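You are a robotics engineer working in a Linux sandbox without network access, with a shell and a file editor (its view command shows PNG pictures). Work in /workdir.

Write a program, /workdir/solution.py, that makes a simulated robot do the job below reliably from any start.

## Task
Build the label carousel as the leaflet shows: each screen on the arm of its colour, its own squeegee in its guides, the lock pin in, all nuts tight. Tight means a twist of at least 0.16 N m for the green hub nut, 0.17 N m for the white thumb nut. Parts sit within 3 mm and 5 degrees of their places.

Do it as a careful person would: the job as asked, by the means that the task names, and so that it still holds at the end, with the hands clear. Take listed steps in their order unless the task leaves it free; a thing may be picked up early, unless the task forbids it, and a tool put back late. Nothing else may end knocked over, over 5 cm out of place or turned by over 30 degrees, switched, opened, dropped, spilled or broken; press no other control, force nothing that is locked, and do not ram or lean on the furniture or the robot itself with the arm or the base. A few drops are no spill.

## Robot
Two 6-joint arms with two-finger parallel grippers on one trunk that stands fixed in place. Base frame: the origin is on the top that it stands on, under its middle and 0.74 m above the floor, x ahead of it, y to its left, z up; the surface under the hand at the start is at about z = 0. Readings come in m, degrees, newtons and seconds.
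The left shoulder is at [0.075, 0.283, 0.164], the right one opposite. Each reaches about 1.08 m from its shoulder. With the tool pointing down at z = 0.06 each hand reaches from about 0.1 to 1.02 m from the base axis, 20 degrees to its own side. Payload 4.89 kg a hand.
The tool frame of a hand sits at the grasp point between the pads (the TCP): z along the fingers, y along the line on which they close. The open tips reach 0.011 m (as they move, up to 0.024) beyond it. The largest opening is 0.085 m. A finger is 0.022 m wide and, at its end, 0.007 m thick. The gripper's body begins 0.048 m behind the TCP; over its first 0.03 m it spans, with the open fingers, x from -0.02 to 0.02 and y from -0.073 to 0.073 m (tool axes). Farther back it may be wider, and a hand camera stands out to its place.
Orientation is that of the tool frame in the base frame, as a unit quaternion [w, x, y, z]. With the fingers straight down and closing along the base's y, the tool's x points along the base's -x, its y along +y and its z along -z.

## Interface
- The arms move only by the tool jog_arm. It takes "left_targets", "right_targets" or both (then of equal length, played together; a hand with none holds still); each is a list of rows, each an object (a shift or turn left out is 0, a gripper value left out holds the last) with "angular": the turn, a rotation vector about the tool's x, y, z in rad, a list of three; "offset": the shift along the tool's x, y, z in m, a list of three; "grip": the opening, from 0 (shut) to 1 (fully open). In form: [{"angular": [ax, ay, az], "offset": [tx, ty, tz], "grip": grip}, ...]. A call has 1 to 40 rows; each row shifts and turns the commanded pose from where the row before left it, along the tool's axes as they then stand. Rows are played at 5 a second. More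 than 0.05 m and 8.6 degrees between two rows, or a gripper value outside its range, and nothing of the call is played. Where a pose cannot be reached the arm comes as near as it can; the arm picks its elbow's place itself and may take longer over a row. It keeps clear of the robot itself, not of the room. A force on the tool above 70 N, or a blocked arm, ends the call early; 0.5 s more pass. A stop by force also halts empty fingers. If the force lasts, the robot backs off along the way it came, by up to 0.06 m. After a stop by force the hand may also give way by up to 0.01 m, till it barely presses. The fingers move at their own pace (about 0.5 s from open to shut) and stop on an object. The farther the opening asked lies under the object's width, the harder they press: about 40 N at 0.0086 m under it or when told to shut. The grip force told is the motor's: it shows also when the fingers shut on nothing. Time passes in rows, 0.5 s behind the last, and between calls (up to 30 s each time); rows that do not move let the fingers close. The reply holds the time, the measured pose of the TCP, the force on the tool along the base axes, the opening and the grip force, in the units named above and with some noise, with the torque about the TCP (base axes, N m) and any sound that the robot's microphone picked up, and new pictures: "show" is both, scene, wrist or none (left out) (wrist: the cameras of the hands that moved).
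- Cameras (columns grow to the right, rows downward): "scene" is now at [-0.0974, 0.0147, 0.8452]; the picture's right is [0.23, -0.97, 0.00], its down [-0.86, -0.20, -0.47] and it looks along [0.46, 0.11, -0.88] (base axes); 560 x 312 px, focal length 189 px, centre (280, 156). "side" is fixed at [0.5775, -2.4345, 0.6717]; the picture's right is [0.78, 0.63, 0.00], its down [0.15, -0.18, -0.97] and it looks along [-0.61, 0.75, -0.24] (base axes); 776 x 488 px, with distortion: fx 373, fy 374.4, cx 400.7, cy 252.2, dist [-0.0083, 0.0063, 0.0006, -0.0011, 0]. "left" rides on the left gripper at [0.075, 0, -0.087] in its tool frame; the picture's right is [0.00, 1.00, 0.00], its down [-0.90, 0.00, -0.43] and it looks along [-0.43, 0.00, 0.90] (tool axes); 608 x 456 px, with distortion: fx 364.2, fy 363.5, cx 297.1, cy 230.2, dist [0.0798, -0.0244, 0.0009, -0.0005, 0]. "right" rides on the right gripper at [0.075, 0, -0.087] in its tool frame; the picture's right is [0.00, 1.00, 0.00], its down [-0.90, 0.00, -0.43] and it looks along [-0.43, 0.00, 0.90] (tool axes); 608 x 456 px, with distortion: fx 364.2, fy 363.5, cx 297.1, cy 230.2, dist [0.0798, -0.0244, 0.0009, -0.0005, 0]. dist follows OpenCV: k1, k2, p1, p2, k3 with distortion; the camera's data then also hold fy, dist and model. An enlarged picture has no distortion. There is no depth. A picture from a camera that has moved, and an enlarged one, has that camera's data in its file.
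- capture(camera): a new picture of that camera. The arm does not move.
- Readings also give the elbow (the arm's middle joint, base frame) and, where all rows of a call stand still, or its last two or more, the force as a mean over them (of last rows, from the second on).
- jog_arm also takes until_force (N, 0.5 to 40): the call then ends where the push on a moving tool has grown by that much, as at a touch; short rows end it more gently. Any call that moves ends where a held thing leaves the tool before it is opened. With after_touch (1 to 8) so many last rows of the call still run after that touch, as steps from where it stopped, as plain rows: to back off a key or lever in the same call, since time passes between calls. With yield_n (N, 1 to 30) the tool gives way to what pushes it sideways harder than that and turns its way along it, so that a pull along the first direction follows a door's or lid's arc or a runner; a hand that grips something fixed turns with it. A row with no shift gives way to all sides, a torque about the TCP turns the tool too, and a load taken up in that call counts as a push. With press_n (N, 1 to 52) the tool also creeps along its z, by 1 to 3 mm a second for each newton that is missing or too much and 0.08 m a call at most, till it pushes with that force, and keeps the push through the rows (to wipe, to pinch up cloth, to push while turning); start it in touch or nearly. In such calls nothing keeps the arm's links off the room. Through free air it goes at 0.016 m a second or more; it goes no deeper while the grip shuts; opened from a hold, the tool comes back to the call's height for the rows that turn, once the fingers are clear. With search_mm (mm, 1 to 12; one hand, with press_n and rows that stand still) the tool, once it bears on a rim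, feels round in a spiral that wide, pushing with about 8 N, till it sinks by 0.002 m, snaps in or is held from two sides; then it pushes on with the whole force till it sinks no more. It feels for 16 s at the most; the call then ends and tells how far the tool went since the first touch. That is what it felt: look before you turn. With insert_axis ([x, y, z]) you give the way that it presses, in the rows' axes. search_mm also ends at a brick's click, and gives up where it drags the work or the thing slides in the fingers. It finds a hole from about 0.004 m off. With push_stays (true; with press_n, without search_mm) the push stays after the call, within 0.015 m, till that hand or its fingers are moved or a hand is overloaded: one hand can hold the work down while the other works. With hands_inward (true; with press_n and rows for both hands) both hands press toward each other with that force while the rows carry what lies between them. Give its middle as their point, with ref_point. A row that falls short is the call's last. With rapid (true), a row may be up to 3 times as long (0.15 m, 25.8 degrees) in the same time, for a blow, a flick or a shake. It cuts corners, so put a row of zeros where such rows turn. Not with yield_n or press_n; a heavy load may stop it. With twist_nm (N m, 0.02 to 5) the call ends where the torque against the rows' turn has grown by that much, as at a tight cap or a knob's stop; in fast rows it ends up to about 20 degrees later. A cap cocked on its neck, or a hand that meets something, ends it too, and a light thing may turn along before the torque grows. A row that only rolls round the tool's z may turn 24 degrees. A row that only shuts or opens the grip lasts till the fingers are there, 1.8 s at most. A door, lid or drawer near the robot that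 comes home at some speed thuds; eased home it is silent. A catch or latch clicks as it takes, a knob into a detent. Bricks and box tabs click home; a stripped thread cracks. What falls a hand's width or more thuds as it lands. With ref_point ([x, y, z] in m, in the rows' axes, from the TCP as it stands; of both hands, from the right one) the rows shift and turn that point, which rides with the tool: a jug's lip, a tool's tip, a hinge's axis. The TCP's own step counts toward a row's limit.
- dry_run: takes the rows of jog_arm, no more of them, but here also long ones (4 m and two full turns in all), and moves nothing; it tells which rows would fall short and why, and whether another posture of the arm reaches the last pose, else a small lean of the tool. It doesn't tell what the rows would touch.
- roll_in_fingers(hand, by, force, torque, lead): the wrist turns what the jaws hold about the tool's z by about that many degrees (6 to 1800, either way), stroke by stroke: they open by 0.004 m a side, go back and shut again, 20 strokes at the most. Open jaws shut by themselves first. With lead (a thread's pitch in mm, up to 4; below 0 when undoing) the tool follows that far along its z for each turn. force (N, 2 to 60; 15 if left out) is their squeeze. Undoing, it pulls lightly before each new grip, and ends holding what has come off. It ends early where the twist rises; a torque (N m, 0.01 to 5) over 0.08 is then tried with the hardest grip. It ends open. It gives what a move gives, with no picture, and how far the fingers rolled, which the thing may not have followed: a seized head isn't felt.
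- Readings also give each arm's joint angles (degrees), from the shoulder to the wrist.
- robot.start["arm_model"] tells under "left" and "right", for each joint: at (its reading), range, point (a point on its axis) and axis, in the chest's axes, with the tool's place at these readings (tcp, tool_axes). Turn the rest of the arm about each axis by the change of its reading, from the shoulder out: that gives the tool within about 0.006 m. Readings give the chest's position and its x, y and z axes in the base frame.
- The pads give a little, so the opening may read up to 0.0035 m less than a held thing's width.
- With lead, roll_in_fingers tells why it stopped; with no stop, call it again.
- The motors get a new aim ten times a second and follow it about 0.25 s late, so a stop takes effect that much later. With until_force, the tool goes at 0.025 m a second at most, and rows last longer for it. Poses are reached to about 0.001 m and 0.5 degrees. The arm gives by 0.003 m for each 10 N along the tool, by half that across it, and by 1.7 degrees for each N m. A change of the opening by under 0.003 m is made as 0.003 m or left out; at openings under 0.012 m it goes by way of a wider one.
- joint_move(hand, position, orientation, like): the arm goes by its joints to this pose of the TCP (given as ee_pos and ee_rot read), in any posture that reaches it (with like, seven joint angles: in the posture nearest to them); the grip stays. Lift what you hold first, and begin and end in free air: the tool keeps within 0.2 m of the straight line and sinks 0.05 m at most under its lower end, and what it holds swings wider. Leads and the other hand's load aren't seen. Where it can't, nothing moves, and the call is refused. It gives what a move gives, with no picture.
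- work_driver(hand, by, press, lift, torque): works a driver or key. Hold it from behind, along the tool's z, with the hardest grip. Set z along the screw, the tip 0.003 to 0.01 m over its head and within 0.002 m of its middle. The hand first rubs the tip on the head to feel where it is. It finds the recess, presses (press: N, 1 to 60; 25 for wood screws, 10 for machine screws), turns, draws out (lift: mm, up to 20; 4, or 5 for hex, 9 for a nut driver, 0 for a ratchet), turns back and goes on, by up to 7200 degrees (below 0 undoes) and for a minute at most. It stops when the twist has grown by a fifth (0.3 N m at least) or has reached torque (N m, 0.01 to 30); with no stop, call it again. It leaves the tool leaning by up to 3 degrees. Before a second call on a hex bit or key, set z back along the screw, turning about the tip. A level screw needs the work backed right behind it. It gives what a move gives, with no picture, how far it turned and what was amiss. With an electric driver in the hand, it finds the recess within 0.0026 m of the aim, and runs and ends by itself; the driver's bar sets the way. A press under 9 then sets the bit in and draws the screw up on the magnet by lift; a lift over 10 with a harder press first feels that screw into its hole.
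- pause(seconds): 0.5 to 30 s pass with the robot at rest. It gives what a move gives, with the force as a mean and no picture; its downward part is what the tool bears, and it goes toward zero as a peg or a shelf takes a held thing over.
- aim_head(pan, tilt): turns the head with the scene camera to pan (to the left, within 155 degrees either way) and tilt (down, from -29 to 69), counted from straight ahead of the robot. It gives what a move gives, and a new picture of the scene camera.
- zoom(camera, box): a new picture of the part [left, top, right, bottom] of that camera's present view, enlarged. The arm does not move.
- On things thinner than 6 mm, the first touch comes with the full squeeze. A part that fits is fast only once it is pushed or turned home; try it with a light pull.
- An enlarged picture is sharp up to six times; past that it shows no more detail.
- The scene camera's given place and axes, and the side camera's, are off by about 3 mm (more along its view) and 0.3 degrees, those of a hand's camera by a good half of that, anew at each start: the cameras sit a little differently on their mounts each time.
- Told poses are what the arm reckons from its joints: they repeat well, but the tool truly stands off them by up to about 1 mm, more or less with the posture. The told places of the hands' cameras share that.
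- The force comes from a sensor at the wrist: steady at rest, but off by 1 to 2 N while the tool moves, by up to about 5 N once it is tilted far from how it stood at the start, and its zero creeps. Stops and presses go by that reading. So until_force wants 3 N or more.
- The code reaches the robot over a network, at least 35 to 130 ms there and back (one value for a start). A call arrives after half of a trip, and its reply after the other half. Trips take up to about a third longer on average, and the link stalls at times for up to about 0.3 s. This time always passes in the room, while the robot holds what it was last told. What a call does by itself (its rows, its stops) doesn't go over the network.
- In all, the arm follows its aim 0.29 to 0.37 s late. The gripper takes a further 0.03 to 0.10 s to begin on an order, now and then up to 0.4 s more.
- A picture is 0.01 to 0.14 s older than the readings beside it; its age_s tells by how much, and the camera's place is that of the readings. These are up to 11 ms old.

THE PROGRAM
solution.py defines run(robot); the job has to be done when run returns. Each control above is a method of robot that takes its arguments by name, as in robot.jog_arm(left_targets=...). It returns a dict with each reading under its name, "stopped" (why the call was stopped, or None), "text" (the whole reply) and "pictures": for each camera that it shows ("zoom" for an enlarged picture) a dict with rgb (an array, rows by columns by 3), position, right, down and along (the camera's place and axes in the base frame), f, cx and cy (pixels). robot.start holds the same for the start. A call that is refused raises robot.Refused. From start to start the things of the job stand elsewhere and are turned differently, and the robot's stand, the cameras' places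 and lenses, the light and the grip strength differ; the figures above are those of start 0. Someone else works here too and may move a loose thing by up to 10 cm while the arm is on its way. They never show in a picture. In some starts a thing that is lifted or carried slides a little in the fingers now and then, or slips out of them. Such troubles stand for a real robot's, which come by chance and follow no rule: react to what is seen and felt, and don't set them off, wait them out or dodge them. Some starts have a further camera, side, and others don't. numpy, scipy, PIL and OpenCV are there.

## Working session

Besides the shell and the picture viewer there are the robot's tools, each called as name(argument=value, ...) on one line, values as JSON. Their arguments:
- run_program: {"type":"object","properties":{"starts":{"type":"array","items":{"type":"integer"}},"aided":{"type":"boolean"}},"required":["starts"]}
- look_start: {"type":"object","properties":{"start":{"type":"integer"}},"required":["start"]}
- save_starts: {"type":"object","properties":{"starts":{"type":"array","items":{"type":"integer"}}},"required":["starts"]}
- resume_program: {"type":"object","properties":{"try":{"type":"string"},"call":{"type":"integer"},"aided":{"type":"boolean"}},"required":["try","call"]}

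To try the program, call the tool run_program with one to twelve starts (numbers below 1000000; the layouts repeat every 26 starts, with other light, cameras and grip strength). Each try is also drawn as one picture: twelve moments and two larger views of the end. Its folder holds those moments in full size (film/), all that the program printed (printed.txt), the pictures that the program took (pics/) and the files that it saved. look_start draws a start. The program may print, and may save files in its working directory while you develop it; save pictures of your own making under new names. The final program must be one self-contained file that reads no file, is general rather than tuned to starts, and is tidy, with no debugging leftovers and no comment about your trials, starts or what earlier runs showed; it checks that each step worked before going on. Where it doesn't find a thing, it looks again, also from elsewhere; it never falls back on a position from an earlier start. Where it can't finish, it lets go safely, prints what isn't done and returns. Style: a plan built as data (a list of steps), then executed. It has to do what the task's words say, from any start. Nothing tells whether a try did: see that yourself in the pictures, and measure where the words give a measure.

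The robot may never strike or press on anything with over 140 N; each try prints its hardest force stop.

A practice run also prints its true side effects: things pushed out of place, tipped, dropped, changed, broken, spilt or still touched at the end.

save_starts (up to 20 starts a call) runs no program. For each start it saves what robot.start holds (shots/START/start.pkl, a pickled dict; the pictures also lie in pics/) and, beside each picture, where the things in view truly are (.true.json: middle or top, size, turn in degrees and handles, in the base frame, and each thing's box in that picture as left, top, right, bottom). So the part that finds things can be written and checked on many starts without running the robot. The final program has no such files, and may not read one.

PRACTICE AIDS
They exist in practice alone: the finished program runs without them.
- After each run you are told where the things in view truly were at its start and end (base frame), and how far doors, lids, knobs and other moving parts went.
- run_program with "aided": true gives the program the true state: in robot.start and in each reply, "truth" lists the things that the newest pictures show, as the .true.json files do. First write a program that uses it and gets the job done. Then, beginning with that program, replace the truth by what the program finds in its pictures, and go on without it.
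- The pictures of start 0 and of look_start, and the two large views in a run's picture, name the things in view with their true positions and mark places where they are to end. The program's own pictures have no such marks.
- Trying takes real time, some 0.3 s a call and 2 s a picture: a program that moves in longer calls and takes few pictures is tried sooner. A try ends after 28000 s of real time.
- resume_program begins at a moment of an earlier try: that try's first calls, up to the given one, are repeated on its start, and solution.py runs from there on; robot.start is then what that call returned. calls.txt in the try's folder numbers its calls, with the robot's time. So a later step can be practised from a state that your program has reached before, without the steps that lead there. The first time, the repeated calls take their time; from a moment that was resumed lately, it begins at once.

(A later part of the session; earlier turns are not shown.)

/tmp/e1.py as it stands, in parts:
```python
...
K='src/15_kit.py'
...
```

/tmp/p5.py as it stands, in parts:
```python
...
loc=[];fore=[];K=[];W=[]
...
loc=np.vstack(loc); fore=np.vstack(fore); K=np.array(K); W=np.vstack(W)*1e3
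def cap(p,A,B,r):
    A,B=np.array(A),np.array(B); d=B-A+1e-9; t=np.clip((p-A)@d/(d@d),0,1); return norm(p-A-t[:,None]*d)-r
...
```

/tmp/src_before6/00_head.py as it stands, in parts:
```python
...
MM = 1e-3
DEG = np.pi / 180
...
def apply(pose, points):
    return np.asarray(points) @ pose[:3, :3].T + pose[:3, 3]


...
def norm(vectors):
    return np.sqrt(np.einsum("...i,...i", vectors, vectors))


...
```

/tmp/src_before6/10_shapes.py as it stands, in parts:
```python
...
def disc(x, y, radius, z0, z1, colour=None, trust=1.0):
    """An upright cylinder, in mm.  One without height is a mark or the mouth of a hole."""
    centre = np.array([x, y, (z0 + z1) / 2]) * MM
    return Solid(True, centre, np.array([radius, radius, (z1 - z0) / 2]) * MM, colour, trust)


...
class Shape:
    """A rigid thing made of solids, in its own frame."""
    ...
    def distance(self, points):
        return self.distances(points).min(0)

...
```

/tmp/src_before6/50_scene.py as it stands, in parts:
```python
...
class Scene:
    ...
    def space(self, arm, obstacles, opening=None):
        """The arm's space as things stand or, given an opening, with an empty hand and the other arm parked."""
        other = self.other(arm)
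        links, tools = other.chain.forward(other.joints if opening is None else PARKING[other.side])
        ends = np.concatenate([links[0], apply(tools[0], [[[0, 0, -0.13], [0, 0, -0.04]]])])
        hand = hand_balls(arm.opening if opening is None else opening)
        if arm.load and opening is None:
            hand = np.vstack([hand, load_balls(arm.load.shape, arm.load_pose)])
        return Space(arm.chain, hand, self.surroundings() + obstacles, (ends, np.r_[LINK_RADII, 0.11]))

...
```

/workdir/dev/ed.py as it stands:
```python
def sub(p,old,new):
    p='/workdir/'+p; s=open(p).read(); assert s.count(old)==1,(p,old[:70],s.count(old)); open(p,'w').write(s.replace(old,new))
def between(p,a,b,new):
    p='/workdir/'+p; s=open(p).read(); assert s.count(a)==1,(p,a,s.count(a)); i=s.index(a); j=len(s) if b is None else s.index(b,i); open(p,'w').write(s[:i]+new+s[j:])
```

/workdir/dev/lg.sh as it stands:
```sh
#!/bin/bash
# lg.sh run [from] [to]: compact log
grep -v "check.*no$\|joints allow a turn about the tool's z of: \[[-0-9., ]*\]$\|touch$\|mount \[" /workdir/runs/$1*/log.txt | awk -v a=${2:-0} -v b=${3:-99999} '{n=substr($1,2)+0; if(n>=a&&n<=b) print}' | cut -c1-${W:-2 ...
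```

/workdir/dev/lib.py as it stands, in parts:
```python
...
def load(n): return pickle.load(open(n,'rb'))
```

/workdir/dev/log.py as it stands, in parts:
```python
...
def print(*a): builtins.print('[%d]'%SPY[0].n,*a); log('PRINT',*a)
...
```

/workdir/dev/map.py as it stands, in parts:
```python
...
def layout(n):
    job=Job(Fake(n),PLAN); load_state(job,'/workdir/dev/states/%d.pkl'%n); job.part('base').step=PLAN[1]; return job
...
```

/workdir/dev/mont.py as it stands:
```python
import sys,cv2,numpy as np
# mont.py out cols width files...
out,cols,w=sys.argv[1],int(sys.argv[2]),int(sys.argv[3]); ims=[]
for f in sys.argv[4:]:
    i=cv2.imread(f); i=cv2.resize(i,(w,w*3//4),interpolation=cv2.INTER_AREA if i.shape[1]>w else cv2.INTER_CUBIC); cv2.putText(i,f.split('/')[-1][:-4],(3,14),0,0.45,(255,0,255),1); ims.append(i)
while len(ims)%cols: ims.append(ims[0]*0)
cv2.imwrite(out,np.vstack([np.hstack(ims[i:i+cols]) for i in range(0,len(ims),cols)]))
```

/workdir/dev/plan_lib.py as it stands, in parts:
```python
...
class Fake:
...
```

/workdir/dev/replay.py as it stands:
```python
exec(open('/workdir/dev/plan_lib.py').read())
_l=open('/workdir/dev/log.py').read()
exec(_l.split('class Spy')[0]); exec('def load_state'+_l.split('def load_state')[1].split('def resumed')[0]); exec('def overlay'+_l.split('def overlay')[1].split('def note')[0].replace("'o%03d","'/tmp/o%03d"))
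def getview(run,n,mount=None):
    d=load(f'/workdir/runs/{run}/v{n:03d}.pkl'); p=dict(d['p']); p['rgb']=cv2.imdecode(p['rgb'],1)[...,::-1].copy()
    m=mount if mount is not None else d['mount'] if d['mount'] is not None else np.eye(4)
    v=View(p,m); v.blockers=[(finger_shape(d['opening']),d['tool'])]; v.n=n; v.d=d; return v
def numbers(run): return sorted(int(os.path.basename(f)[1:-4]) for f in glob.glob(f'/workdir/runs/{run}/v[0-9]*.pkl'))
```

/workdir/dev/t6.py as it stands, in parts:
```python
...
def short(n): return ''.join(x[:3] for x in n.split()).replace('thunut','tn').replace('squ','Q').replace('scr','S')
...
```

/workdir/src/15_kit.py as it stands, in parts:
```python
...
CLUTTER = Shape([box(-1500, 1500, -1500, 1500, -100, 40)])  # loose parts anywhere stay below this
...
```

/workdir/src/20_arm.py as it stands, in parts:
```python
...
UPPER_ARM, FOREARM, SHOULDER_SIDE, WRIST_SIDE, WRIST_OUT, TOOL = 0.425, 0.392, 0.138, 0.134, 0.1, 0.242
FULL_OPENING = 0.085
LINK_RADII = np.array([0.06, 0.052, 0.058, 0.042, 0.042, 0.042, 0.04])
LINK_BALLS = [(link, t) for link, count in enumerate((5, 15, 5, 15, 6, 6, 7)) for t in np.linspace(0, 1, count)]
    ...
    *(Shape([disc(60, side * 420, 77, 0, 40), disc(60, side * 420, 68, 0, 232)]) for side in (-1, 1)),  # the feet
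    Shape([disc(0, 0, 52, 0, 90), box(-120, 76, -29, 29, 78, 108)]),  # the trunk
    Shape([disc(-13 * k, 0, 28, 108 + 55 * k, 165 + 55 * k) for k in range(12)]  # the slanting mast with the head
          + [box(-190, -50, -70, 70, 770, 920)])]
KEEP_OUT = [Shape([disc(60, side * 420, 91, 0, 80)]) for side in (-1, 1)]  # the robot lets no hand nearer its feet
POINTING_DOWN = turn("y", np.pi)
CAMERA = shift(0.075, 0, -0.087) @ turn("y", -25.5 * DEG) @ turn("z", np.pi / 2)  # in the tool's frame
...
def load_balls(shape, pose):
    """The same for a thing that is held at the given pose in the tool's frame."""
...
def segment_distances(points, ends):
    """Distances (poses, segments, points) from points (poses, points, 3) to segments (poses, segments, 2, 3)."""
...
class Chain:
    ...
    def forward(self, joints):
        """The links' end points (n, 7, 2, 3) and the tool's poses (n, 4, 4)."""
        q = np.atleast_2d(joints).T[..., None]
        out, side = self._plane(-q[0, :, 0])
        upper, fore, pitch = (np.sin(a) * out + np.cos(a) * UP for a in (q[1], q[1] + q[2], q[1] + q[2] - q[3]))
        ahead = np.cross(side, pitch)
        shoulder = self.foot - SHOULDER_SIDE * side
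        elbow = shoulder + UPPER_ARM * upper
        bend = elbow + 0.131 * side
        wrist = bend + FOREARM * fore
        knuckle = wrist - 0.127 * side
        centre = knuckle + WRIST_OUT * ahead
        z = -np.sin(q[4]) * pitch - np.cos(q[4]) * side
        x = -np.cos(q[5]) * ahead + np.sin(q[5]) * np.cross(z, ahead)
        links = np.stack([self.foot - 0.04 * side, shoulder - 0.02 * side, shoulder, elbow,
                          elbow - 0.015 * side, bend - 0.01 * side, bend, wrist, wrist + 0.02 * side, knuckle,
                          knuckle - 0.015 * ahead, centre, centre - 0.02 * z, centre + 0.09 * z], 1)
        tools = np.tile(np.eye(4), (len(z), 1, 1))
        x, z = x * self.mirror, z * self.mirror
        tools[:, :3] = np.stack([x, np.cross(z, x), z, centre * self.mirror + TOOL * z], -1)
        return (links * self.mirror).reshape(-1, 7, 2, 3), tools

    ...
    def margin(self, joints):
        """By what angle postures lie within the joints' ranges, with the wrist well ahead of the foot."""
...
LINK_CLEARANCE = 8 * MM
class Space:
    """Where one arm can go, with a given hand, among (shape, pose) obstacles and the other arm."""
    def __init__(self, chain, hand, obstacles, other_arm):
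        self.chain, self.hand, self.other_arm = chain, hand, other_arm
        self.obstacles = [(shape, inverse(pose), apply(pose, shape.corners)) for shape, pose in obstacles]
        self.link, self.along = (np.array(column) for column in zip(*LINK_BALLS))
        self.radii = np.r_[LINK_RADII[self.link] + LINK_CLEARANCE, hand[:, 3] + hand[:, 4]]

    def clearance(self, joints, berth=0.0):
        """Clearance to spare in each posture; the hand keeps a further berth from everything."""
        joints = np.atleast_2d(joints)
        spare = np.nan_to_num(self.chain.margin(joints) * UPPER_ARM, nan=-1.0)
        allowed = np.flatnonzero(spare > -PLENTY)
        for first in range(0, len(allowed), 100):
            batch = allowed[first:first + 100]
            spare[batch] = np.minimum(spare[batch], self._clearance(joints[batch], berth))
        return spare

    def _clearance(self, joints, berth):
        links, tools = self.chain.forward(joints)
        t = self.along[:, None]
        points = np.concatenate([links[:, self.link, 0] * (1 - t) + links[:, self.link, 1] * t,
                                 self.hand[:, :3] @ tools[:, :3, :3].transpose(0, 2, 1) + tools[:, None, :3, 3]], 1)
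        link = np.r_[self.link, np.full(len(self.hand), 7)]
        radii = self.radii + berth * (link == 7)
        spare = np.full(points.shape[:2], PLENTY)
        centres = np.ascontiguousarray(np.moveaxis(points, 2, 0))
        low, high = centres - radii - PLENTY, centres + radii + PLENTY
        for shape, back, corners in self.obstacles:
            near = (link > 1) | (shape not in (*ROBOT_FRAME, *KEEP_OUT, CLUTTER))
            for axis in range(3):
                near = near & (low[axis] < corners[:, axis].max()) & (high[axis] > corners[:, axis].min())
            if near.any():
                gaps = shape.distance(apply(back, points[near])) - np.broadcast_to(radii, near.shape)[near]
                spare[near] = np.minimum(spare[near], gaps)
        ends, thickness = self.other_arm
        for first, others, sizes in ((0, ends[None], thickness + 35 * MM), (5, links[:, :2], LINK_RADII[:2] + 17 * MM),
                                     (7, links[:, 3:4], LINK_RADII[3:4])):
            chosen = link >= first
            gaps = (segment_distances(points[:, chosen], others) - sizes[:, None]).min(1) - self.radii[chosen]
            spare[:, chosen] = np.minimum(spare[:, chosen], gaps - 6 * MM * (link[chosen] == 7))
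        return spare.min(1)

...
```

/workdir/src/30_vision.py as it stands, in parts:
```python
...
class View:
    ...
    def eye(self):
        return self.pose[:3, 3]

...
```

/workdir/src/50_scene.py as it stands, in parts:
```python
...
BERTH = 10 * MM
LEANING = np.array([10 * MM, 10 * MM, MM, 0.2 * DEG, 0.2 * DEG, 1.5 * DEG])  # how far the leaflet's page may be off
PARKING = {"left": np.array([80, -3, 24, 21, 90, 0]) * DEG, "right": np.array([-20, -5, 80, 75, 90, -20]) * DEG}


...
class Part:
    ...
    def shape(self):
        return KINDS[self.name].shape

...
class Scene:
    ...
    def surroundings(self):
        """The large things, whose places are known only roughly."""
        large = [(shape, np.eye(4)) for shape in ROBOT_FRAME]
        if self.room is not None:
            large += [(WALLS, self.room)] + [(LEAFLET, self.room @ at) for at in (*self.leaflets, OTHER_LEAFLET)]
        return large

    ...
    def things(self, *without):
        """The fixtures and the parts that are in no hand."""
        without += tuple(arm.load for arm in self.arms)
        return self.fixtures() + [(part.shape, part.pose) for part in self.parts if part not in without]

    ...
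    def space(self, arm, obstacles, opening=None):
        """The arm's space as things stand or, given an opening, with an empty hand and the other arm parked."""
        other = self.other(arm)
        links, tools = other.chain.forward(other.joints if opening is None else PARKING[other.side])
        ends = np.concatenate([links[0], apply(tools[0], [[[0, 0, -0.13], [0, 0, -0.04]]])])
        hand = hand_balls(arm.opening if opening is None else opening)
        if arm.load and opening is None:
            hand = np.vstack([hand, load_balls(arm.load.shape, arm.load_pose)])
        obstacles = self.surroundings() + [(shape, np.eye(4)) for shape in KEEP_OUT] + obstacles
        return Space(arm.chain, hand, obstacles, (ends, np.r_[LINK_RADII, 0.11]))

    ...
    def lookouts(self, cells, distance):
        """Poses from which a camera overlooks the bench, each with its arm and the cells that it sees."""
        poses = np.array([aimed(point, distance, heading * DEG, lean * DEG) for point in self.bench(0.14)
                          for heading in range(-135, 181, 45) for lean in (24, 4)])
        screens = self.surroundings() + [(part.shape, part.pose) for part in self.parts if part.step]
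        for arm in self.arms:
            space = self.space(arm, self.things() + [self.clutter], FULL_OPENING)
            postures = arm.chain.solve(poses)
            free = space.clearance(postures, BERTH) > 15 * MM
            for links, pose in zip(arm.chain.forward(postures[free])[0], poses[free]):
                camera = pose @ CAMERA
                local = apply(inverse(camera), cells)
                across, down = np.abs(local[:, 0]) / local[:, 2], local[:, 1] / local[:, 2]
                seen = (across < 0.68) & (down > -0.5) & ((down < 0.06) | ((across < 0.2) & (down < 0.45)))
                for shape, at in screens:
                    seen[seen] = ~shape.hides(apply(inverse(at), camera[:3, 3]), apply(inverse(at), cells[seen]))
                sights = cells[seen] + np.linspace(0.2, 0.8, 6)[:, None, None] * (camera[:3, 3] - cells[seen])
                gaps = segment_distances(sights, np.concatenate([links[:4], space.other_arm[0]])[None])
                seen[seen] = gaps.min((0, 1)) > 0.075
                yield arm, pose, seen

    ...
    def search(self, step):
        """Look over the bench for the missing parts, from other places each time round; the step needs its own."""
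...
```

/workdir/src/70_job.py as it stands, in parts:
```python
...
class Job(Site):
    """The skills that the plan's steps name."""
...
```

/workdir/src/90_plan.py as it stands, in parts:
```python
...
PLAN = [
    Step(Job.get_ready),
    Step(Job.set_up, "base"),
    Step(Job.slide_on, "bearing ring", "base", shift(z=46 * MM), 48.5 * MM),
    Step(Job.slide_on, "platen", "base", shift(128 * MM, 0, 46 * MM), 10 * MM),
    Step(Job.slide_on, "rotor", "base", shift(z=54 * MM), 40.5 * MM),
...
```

```bash
cd /workdir && cat >> /tmp/p5.py <<'E'
def parts(x):
    return np.array([cap(loc,[0,138,0],[0,0,0],72),cap(loc,[-5,0,0],[45,0,0],83),cap(loc,[0,0,0],[425,0,0],50),cap(loc,[x[0],x[1],0],[x[2],x[1],0],x[3]),
       cap(fore,[0,x[4],0],[65,x[4],0],x[5]),cap(fore,[0,0,0],[392,0,0],42),cap(fore,[327,0,0],[392,0,0],64),
       cap(fore,[392,20,0],[392,-127,0],42),cap(W,[60,420,168],[60,420,168],78),cap(loc,[425,0,0],[425,120,0],x[6])])
r=least_squares(lambda x:parts(x).min(0)-3,[370,-10,405,82,-10,64,60],loss='cauchy',f_scale=3); print(r.x.round())
D=parts(r.x); d=D.min(0)
for j in range(len(D)):
    s=D.argmin(0)==j
    if s.any(): print(j,s.sum(),np.percentile(d[s],[0,10,50,90,100]).round(1))
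for i in np.argsort(-d)[:12]: print(K[i],loc[i].round(),fore[i].round(),d[i].round(1))
E
python /tmp/p5.py | tail -23
```

```text
[392. -12. 392.  93.  -8.  63.  65.]
0 9 [-2.9 -0.9  2.1  7.6  9.5]
1 98 [-4.4 -1.7  1.8  5.6  9.9]
2 49 [-3.8 -1.6  1.   3.7  7. ]
3 115 [-6.6 -2.5  3.2 13.3 47. ]
4 36 [-3.3 -0.5  2.8  6.6 38.3]
5 56 [-3.  -0.8  1.7  4.2  6.6]
6 66 [-3.3 -0.7  1.6  5.1  9.7]
7 42 [-3.  -2.8 -1.   2.8  5. ]
8 57 [-9.7 -2.3  4.5 14.4 20.1]
9 80 [-2.8 -0.4  4.6 14.5 14.5]
4 [ 477.    3. -110.] [  93. -128.  -79.] 47.0
4 [473.  50. -95.] [ 83. -81. -67.] 38.3
4 [478.  28. -90.] [  85. -103.  -60.] 37.8
4 [466.  18. -93.] [  76. -113.  -68.] 29.8
4 [475.  21. -80.] [  78. -110.  -53.] 27.2
4 [469.  -6. -89.] [  76. -137.  -64.] 25.0
1 [ 76. 101. -56.] [-296.  -30. -194.] 20.1
1 [ 86. 126. -48.] [-289.   -5. -183.] 17.8
4 [396.  64. -80.] [  6. -67. -84.] 17.2
1 [ 96. 129. -24.] [-291.   -2. -157.] 17.1
1 [ 94. 134. -29.] [-290.    3. -163.] 16.6
1 [ 76. 123. -60.] [-294.   -8. -197.] 16.4
```

```bash
cd /workdir && cp -r src /tmp/src_before7 && python - <<'E'
exec(open('dev/ed.py').read())
between('src/20_arm.py','LINK_RADII = np.array','    Shape([disc(0, 0, 52','''# An arm is a row of capsules: three for the shoulder and upper arm, two for the elbow, three for the forearm and
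# three for the wrist.  Each has a radius, and is covered by so many balls.  The hand comes after them.
LINK_RADII = np.array([72, 83, 50, 91, 65, 65, 42, 64, 42, 42, 42]) * MM
LINK_BALLS = [(link, t) for link, count in enumerate((4, 3, 12, 2, 3, 3, 11, 3, 6, 6, 7))
              for t in np.linspace(0, 1, count)]
ELBOW, FOREARMS, WRIST, HAND = 3, 5, 8, 11
FEET, FOOT_RADIUS = np.array([[0.06, -0.42], [0.06, 0.42]]), 0.094
ROBOT_FRAME = [
    *(Shape([disc(x, y, 76, 0, 246), disc(x, y, FOOT_RADIUS / MM, 24, 77)]) for x, y in FEET / MM),
''')
sub('src/20_arm.py','''KEEP_OUT = [Shape([disc(60, side * 420, 91, 0, 80)]) for side in (-1, 1)]  # the robot lets no hand nearer its feet
''','')
sub('src/20_arm.py','"""The links\' end points (n, 7, 2, 3) and','"""The capsules\' end points (n, 11, 2, 3) and')
between('src/20_arm.py','        links = np.stack([self.foot - 0.04','        tools = np.tile(np.eye(4), (len(z)','''        links = np.stack([self.foot - 0.04 * side, shoulder, shoulder - 0.005 * upper, shoulder + 0.045 * upper,
                          shoulder + 0.08 * upper, elbow - 0.08 * upper,
                          elbow - 0.034 * upper - 0.012 * side, elbow - 0.032 * upper - 0.012 * side,
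                          elbow, bend - 0.008 * side, bend - 0.008 * side, bend - 0.008 * side + 0.065 * fore,
                          bend + 0.08 * fore, wrist - 0.08 * fore, wrist - 0.065 * fore, wrist, wrist, knuckle,
                          knuckle - 0.02 * ahead, centre, centre - 0.02 * z, centre + 0.09 * z], 1)
''')
sub('src/20_arm.py','reshape(-1, 7, 2, 3), tools','reshape(len(z), -1, 2, 3), tools')
sub('src/20_arm.py','''        self.radii = np.r_[LINK_RADII[self.link] + LINK_CLEARANCE, hand[:, 3] + hand[:, 4]]
''','''        self.radii = np.r_[LINK_RADII[self.link] + LINK_CLEARANCE, hand[:, 3] + hand[:, 4]]
        # The shoulder swings low over the bench, and cannot get past a tall thing there.
        self.swings = np.linspace(PARKING["left"][0], -np.pi, 66)
        shoulders = chain.forward(np.c_[self.swings, np.zeros((66, 5))])[0][:, 1, 0]
        gaps = [shape.distance(apply(back, shoulders)) for shape, back, corners in self.obstacles
                if 0.06 < corners[:, 2].max() < 0.15 and shape not in (*ROBOT_FRAME, CLUTTER)]
        gaps = np.min([*gaps, np.ones(66)], axis=0) - LINK_RADII[1] - LINK_CLEARANCE / 2
        self.passage = np.minimum.accumulate(gaps)
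''')
sub('src/20_arm.py','''        spare = np.nan_to_num(self.chain.margin(joints) * UPPER_ARM, nan=-1.0)
''','''        passage = np.interp(-joints[:, 0], -self.swings, self.passage)
        spare = np.nan_to_num(np.minimum(self.chain.margin(joints) * UPPER_ARM, passage), nan=-1.0)
''')
sub('src/20_arm.py','np.full(len(self.hand), 7)]','np.full(len(self.hand), HAND)]')
sub('src/20_arm.py','berth * (link == 7)','berth * (link == HAND)')
sub('src/20_arm.py','near = (link > 1) | (shape not in (*ROBOT_FRAME, *KEEP_OUT, CLUTTER))','near = (link >= ELBOW) | (shape not in (*ROBOT_FRAME, CLUTTER))')
between('src/20_arm.py','        for first, others, sizes in ((0, ends[None]','        return spare.min(1)','''        for first, others, sizes in ((0, ends[None], thickness + 15 * MM),
                                     (WRIST + 1, links[:, :FOREARMS], LINK_RADII[:FOREARMS]),
                                     (HAND, links[:, FOREARMS:WRIST], LINK_RADII[FOREARMS:WRIST] - 4 * MM)):
            chosen = link >= first
            gaps = (segment_distances(points[:, chosen], others) - sizes[:, None]).min(1) - self.radii[chosen]
            spare[:, chosen] = np.minimum(spare[:, chosen], gaps - 6 * MM * (link[chosen] == HAND))
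''')
sub('src/50_scene.py','''        obstacles = self.surroundings() + [(shape, np.eye(4)) for shape in KEEP_OUT] + obstacles
        return Space(arm.chain, hand, obstacles, (ends''','''        return Space(arm.chain, hand, self.surroundings() + obstacles, (ends''')
sub('src/50_scene.py','np.concatenate([links[:4], space.other_arm[0]])','np.concatenate([links[:WRIST], space.other_arm[0]])')
sub('src/50_scene.py','''PARKING = {"left": np.array([80, -3, 24, 21, 90, 0]) * DEG, "right": np.array([-20, -5, 80, 75, 90, -20]) * DEG}
''','')
sub('src/20_arm.py','''POINTING_DOWN = turn''','''PARKING = {"left": np.array([80, -3, 24, 21, 90, 0]) * DEG, "right": np.array([-20, -5, 80, 75, 90, -20]) * DEG}
POINTING_DOWN = turn''')
E
cat > /tmp/p7.py <<'E'
exec(open('/workdir/dev/t6.py').read().split("if __name__=='__main__':\n  for n")[0])
job=layout(0)
def own(arm,q,oj,opening):
    other=job.other(arm); other.joints=np.array(oj); arm.opening=opening; room=job.room; job.room=None
    sp=job.space(arm,[]); job.room=room
    return sp._clearance(np.atleast_2d(q),0)[0]*1e3
R={}
for side,qs,row,why_,oj in load('/workdir/runs/017_start0/probe.pkl'):
    arm=[a for a in job.arms if a.side==side][0]
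    if row and row>1 and 'meet' in why_: R.setdefault('017 '+re.search('meet ([^;]*)',why_)[1],[]).append(own(arm,np.array(qs)[row-2],oj,0.085))
out,op=load('/workdir/runs/020_start58/probe.pkl')
for b,z,lean,yaw,q,t in out:
    m=re.search(r"fall short: row (\d+)[^(]*\(row (\d+): the arm would meet ([^;]*)",t)
    if m and int(m[1])>7: R.setdefault('020 '+m[3],[]).append(own(job.arms[0],q[int(m[1])-7],PARKING['left'],op))
for k,v in R.items(): print(k,len(v),np.percentile(v,[0,10,50,90,100]).round())
for n in range(26):
    j=layout(n); 
    print(n,[int(j.space(a,j.things(),0.085).clearance(PARKING[a.side],BERTH)[0]*1e3) for a in j.arms],end=' ')
    j=Job(Fake(n),PLAN); j0=layout(n); j.room,j.parts,j.leaflets=j0.room,j0.parts,j0.leaflets
    print([int(j.space(a,j.things()).clearance(a.joints,BERTH)[0]*1e3) for a in j.arms],'swing %.0f'%(j.space(j.arms[1],j.things()).passage.min()*1e3),end=' | ')
E
python /tmp/p7.py
```

```text
017 the robot's body 90 [-38. -32. -20.  -3.   5.]
017 the other arm 262 [-142. -111.  -46.  -16.    1.]
020 the other arm 116 [-39. -27. -16.  -9.  -5.]
020 the robot's body 63 [-39. -37. -12.  -1.   7.]
0 [40, 38] [40, 40] swing 62 | 1 [40, 35] [40, 40] swing 56 | 2 [40, 38] [40, 20] swing 23 | 3 [40, 38] [40, 40] swing 61 | 4 [40, 38] [40, 12] swing 65 | 5 [40, 38] [40, 24] swing 62 | 6 [40, 36] [40, 3] swing -6 | 7 [40, 38] [40, 40] swing 38 | 8 [40, 38] [40, 19] swing 40 | 9 [40, 31] [40, 29] swing 87 | 10 [40, 38] [40, 29] swing 33 | 11 [40, 38] [40, 40] swing 24 | 12 [40, 38] [40, 40] swing 62 | 13 [40, 34] [40, 17] swing -13 | 14 [40, 34] [40, 19] swing 41 | 15 [40, 38] [40, 40] swing 35 | 16 [40, 38] [40, 22] swing 46 | 17 [40, 38] [40, -12] swing 20 | 18 [40, 38] [40, -8] swing 44 | 19 [40, 38] [40, 3] swing 75 | 20 [40, 38] [40, 6]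 swing 28 | 21 [40, 38] [40, 23] swing 25 | 22 [40, 38] [40, 40] swing 43 | 23 [40, 38] [40, 40] swing 62 | 24 [40, 38] [40, 40] swing 47 | 25 [40, 38] [40, 7] swing 54 | 
```

```bash
cd /workdir && cat > /tmp/p7.py <<'E'
exec(open('/workdir/dev/t6.py').read().split("if __name__=='__main__':\n  for n")[0])
for n in range(26):
    j=Job(Fake(n),PLAN); j0=layout(n); j.room,j.parts,j.leaflets=j0.room,j0.parts,j0.leaflets
    sp=j.space(j.arms[1],j.things()); bl=sp.swings[sp.passage<0]
    near=[(short(p.name),int(min(norm(load_balls(p.shape,p.pose)[:,:2]-f).min() for f in FEET)*1e3)) for p in j.parts]
    print(n,'room',(j.room[:2,3]*1e3).round(),'q1 %.0f'%(j.arms[1].joints[0]/DEG),'blocked at',(bl[:1]/DEG).round(),[x for x in near if x[1]<112])
E
python /tmp/p7.py; W=230 dev/lg.sh 021_start53 262 300 | grep -v "dry_run"; W=230 dev/lg.sh 021_start53 655 770 | grep -v "dry_run"
```

```text
0 room [500. -19.] q1 -6 blocked at [] []
1 room [450. -69.] q1 -2 blocked at [] []
2 room [498. 181.] q1 -100 blocked at [] []
3 room [500. -19.] q1 -6 blocked at [] [('redS', 83)]
4 room [499. -20.] q1 -18 blocked at [] []
5 room [500. -19.] q1 -26 blocked at [] [('pla', 89)]
6 room [500. -69.] q1 -3 blocked at [-12.] [('redS', 75)]
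7 room [500.  82.] q1 -41 blocked at [] []
8 room [500. 181.] q1 -96 blocked at [] []
9 room [500. -69.] q1 -7 blocked at [] []
10 room [500. 181.] q1 -101 blocked at [] []
11 room [499.  81.] q1 -23 blocked at [] []
12 room [498. -20.] q1 -10 blocked at [] []
13 room [450. -69.] q1 9 blocked at [-8.] [('redS', 96)]
14 room [450. -69.] q1 -9 blocked at [] []
15 room [500.  81.] q1 -27 blocked at [] [('tn', 99), ('pla', 93)]
16 room [500.  31.] q1 -23 blocked at [] []
17 room [451. 131.] q1 -100 blocked at [] [('pla', 95), ('redS', 89)]
18 room [500. 280.] q1 -88 blocked at [] [('tn', 97)]
19 room [500. 281.] q1 -88 blocked at [] []
20 room [500.  80.] q1 -48 blocked at [] [('tn', 101)]
21 room [501. 181.] q1 -96 blocked at [] [('blaS', 110)]
22 room [499. -19.] q1 -8 blocked at [] []
23 room [500. -19.] q1 5 blocked at [] [('redS', 96), ('rot', 99)]
24 room [501.  32.] q1 -14 blocked at [] [('pla', 109)]
25 room [500. 281.] q1 -96 blocked at [] [('tn', 98)]
[262 t505 c67]   lower off [-0.24  0.78 23.88] F [-0.2 -0.4  1.5] M [0.01 0.04 0.  ] open 24.0
[265 t509 c67]   lower off [-0.04 -0.12 -0.62] F [-0.8 -1.   3.8] M [ 0.06 -0.13 -0.04] open 24.0
[268 t512 c67]   placed yellow screen score 0.92 n 339 (327.2 207.8 63.8 yaw 178.5 lean 2.0) target (327.1 207.7 62.0 yaw 178.5 lean 0.0)
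[268 t512 c67] STATE 9
[268 t512 c68] WAY red screen right cost 0.69 pick (198.8 384.2 28.3 yaw 26.9 lean 12.1) place (325.4 142.4 90.6 yaw -91.5 lean 12.0)
[272 t522 c69]   check red screen (140.2 356.6 -0.4 yaw 26.7 lean 0.0) score 0.93 n 322 col 0.98 OK
[278 t530 c69] PRINT slide on red screen (rotor): the red screen is not in the fingers
[283 t538 c72]   check red screen (224.6 353.6 -0.0 yaw 26.1 lean 0.0) score 0.94 n 485 col 0.25 OK
[283 t538 c73] WAY red screen right cost 0.19 pick (281.2 381.4 26.8 yaw 26.1 lean 0.0) place (325.4 144.7 88.8 yaw -91.5 lean 0.0)
[287 t546 c74]   check red screen (224.3 353.2 -0.3 yaw 26.1 lean 0.1) score 0.94 n 364 col 0.83 OK
[298 t565 c74]   held score 0.97 n 320 change in tool [ 0.05  0.18 -0.29  0.1  -0.23 -0.11] opening 24.0
[298 t565 c75]   host rotor score 0.83 n 250 (326.8 208.3 53.8 yaw 177.7 lean 1.0) change [ 0.35 -0.52 -0.44  0.24  0.11 -0.73] 2 views
[657 t1462 c106]   check yellow squeegee (467.1 -69.1 6.1 yaw -0.2 lean 0.0) score 0.95 n 101 col 0.14 OK
[667 t1477 c106]   held score 0.86 n 72 change in tool [ 0.86 -0.19  4.19  0.48  0.33  0.36] opening 10.0
[667 t1477 c107]   host yellow screen score 0.95 n 224 (327.4 206.6 61.9 yaw 177.9 lean 0.1) change [-0.74  1.35 -0.07  0.13  0.01 -0.75] 1 views
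[671 t1483 c107]   lower off [-0.34  1.07 10.46] F [-0.2 -1.2  3. ] M [0.29 0.01 0.03] open 10.0
[674 t1486 c107]   lower off [-0.34  0.87 10.06] F [-0.5 -1.2  2.9] M [ 0.23 -0.06  0.01] open 10.0
[675 t1503 c107]      > jog_arm {'press_n': 8, 'search_mm': 3} the right tool went since the first touch: [0.0003, -0.0006, -0.0034]
[677 t1504 c107]   lower off [ 0.36 -1.03  5.26] F [-0.1 -1.   0.9] M [ 0.13 -0.01  0.  ] open 10.0
[680 t1507 c107]   lower off [ 0.46 -0.53  4.56] F [-0.3 -1.4  2.7] M [ 0.16 -0.01  0.01] open 10.0
[681 t1510 c107] PRINT slide on yellow squeegee (yellow screen): the yellow squeegee does not go down
[684 t1512 c107]   held score 0.87 n 63 change in tool [-0.43 -0.12  2.69 -0.36 -4.56 -0.03] opening 10.0
[684 t1512 c107]   host yellow screen score 0.93 n 261 (327.4 206.4 62.4 yaw 176.6 lean 0.3) change [-0.04  0.24  0.51  0.09  0.2  -1.26] 1 views
[687 t1517 c107]   lower off [-0.1   0.21  5.58] F [-0.7 -1.3  2.4] M [ 0.24 -0.08  0.03] open 10.0
[690 t1520 c107]   lower off [-0.    0.41  5.28] F [-0.2 -1.7  2.8] M [ 0.21 -0.02  0.01] open 10.0
[691 t1537 c108]      > jog_arm {'press_n': 8, 'search_mm': 3} the right tool went since the first touch: [-0.0017, -0.0015, -0.0026]
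[693 t1539 c108]   lower off [-2.4  -0.79  1.98] F [ 3.5 -3.2 11.3] M [ 0.32 -0.14 -0.1 ] open 10.0
[697 t1544 c108]   placed yellow squeegee score 0.85 n 114 (167.2 215.3 68.2 yaw -3.4 lean 3.2) target (167.2 215.8 64.0 yaw 176.6 lean 0.0)
[700 t1551 c109]   placed yellow squeegee score 0.80 n 100 (169.1 217.9 68.7 yaw -3.4 lean 1.8) target (167.2 215.8 64.0 yaw 176.6 lean 0.0)
[703 t1562 c110]   placed yellow squeegee score 0.84 n 96 (167.6 218.4 67.8 yaw -2.1 lean 8.2) target (167.2 215.8 64.0 yaw 176.6 lean 0.0)
[703 t1562 c110] PRINT slide on yellow squeegee (yellow screen): the yellow squeegee does not sit in its place
[703 t1562 c110] WAY yellow squeegee right cost 0.03 pick (166.2 209.6 129.4 yaw -92.0 lean 8.2) place (167.2 215.8 127.2 yaw -93.4 lean 0.0)
[707 t1568 c110]   check yellow squeegee (168.2 216.7 67.9 yaw -3.7 lean 8.1) score 0.84 n 93 col 0.12 OK
[717 t1581 c111]   held score 0.67 n 61 change in tool [0.12 0.46 0.26 0.26 0.89 0.46] opening 10.0
[717 t1581 c111]   host yellow screen score 0.94 n 233 (327.3 206.6 62.3 yaw 176.9 lean 0.2) change [ 0.06 -0.24 -0.1  -0.13 -0.02  0.27] 1 views
[721 t1588 c111]   lower off [-0.34 -0.5   3.21] F [ 0.  -1.   2.8] M [ 0.21 -0.02  0.02] open 10.0
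[724 t1590 c111]   lower off [ 0.06 -0.    2.31] F [-0.9 -3.3  9.9] M [ 0.31 -0.01  0.04] open 10.0
[728 t1596 c112]   placed yellow squeegee score 0.88 n 114 (165.8 213.7 70.2 yaw -2.4 lean 1.9) target (167.1 215.3 64.0 yaw 176.9 lean 0.0)
[731 t1603 c112]   placed yellow squeegee score 0.83 n 93 (167.7 218.3 69.8 yaw -2.5 lean 1.9) target (167.1 215.3 64.0 yaw 176.9 lean 0.0)
[734 t1612 c112]   placed yellow squeegee score 0.88 n 102 (167.7 218.1 70.1 yaw -1.5 lean 8.7) target (167.1 215.3 64.0 yaw 176.9 lean 0.0)
[734 t1612 c112] PRINT slide on yellow squeegee (yellow screen): the yellow squeegee does not sit in its place
[734 t1612 c112] WAY yellow squeegee right cost 0.04 pick (166.7 208.8 131.6 yaw -91.3 lean 8.7) place (167.1 215.3 127.2 yaw -93.1 lean 0.0)
[738 t1618 c113]   check yellow squeegee (168.0 216.7 70.2 yaw -2.8 lean 8.7) score 0.86 n 98 col 0.15 OK
[749 t1632 c113]   held score 0.89 n 73 change in tool [-0.73 -0.37 -0.66 -0.25 -4.54 -0.31] opening 10.0
[749 t1632 c114]   host yellow screen score 0.91 n 530 (327.3 206.7 62.7 yaw 177.0 lean 0.5) change [ 0.01 -0.04  0.38  0.12  0.2   0.11] 2 views
[753 t1638 c114]   lower off [-0.16 -0.16  1.06] F [ 0.  -1.   1.1] M [ 0.18 -0.01  0.01] open 10.0
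[756 t1642 c114]   placed yellow squeegee score 0.97 n 130 (166.1 214.0 65.8 yaw -3.3 lean 1.4) target (167.1 215.0 64.0 yaw 177.0 lean 0.0)
[756 t1642 c114] STATE 17
[756 t1642 c114] WAY red squeegee right cost 0.05 pick (399.5 -68.8 68.2 yaw -90.2 lean 0.0) place (319.8 47.1 127.2 yaw 177.7 lean 0.0)
[760 t1647 c114]   check red squeegee (399.2 -69.1 6.0 yaw -0.1 lean 0.0) score 0.97 n 103 col 0.44 OK
[769 t1662 c115]   held score 0.90 n 82 change in tool [ 0.49  0.34  1.36 -0.08  0.46  0.28] opening 10.0
[769 t1662 c115]   host red screen score 0.95 n 230 (326.4 207.6 62.3 yaw -92.6 lean 0.1) change [-0.08  0.03  0.25  0.04  0.05 -0.3 ] 1 views
```

```bash
cd /workdir && python dev/mont.py /tmp/m.png 4 480 runs/021_start53/o{657_yellow_squeegee,667_held,667_host,684_held,697_placed,703_placed,749_held,769_held}.jpg; grep -h "squeegee score\|held score" runs/021_start53/log.txt | tail -8 | cut -c1-170;  grep -h "squeegee score\|held score\|lower off" runs/021_start84/log.txt | tail -7| cut -c1-170; grep -h "squeegee score\|held score\|lower off" runs/015_start0/log.txt | tail -14| cut -c1-170
```

```text
[749 t1632 c113]   held score 0.89 n 73 change in tool [-0.73 -0.37 -0.66 -0.25 -4.54 -0.31] opening 10.0
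[756 t1642 c114]   placed yellow squeegee score 0.97 n 130 (166.1 214.0 65.8 yaw -3.3 lean 1.4) target (167.1 215.0 64.0 yaw 177.0 lean 0.0)
[769 t1662 c115]   held score 0.90 n 82 change in tool [ 0.49  0.34  1.36 -0.08  0.46  0.28] opening 10.0
[779 t1674 c115]   placed red squeegee score 0.95 n 118 (319.6 48.6 65.1 yaw -92.4 lean 0.8) target (319.0 47.3 64.0 yaw -92.6 lean 0.0)
[793 t1694 c116]   held score 0.92 n 79 change in tool [ 0.12  0.05 -0.22  0.08  0.42  0.26] opening 10.0
[800 t1703 c116]   placed blue squeegee score 0.96 n 128 (485.5 196.3 66.4 yaw -4.1 lean 1.6) target (486.5 197.7 64.0 yaw -4.0 lean 0.0)
[816 t1726 c117]   held score 0.81 n 71 change in tool [-0.15  0.38 -0.53 -0.02  0.22  0.19] opening 10.0
[823 t1736 c118]   placed black squeegee score 0.92 n 132 (333.0 369.1 65.9 yaw -93.1 lean 1.9) target (334.5 367.6 64.0 yaw 86.9 lean 0.0)
[729 t1444 c180]   held score 0.96 n 119 change in tool [-0.03 -0.44  0.19 -0.    0.66  0.07] opening 22.3
[732 t1447 c180]   lower off [0.3  0.17 6.29] F [ 0.8 -0.6  0.6] M [ 0.09  0.1  -0.01] open 22.3
[782 t1587 c182]   held score 0.90 n 79 change in tool [-0.12 -0.24 -0.02 -0.16  0.46 -0.32] opening 10.1
[786 t1593 c182]   lower off [-0.44  0.53  1.18] F [0.5 0.  0.2] M [0.   0.07 0.01] open 10.1
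[789 t1596 c182]   placed yellow squeegee score 0.97 n 120 (316.2 210.9 64.4 yaw -7.4 lean 2.5) target (318.2 210.6 64.0 yaw -7.5 lean 0.0)
[803 t1617 c183]   held score 0.90 n 79 change in tool [-0.27 -0.42 -0.63 -0.23  0.27 -0.06] opening 10.1
[810 t1638 c186]   held score 0.90 n 76 change in tool [ 0.33  0.06  0.04 -0.01  0.19  0.01] opening 10.1
[561 t1398 c53]   held score 0.90 n 78 change in tool [ 0.41  0.5  -0.29  0.37  0.23  0.17] opening 9.9
[564 t1404 c53]   lower off [ 0.1   0.06 14.01] F [-1.3 -0.9 -0.4] M [ 0.13 -0.18 -0.01] open 9.9
[566 t1406 c53]   lower off [0.4  0.16 2.01] F [-1.4 -0.4  0.5] M [ 0.05 -0.2   0.  ] open 9.9
[569 t1409 c53]   placed yellow squeegee score 0.99 n 117 (241.9 255.5 64.8 yaw 1.3 lean 1.5) target (239.8 255.9 63.0 yaw -178.9 lean 0.0)
[579 t1429 c54]   held score 0.83 n 70 change in tool [ 0.16  0.09 -0.5  -0.04  0.44 -0.1 ] opening 9.9
[582 t1436 c56]   lower off [0.08 0.32 2.12] F [-1.2 -1.2  0.4] M [ 0.16 -0.17  0.01] open 9.9
[585 t1440 c56]   placed red squeegee score 0.94 n 145 (398.8 99.4 65.8 yaw -90.1 lean 1.7) target (400.2 99.8 63.0 yaw -90.1 lean 0.0)
[595 t1459 c57]   held score 0.94 n 80 change in tool [ 0.15  0.26 -0.4   0.03  0.3   0.08] opening 9.9
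[598 t1466 c59]   lower off [-0.01  0.07  1.23] F [-0.2 -1.5  0.7] M [ 0.2  -0.04  0.01] open 9.9
[601 t1470 c59]   placed blue squeegee score 0.94 n 146 (560.5 264.0 66.1 yaw 2.6 lean 2.2) target (559.1 266.1 63.0 yaw 2.8 lean 0.0)
[612 t1498 c60]   held score 0.81 n 71 change in tool [ 0.18  0.28 -0.65  0.01  0.06  0.14] opening 9.9
[615 t1505 c61]   lower off [ 0.68  0.1  13.86] F [ 0.1 -0.6 -0.3] M [ 0.08 -0.06  0.07] open 9.9
[617 t1508 c61]   lower off [-0.22  0.1   1.86] F [ 0.3 -0.9  0.1] M [0.12 0.03 0.08] open 9.9
[620 t1511 c62]   placed black squeegee score 0.96 n 145 (395.9 420.1 65.5 yaw -88.9 lean 0.5) target (396.2 419.9 63.0 yaw 91.1 lean 0.0)
```

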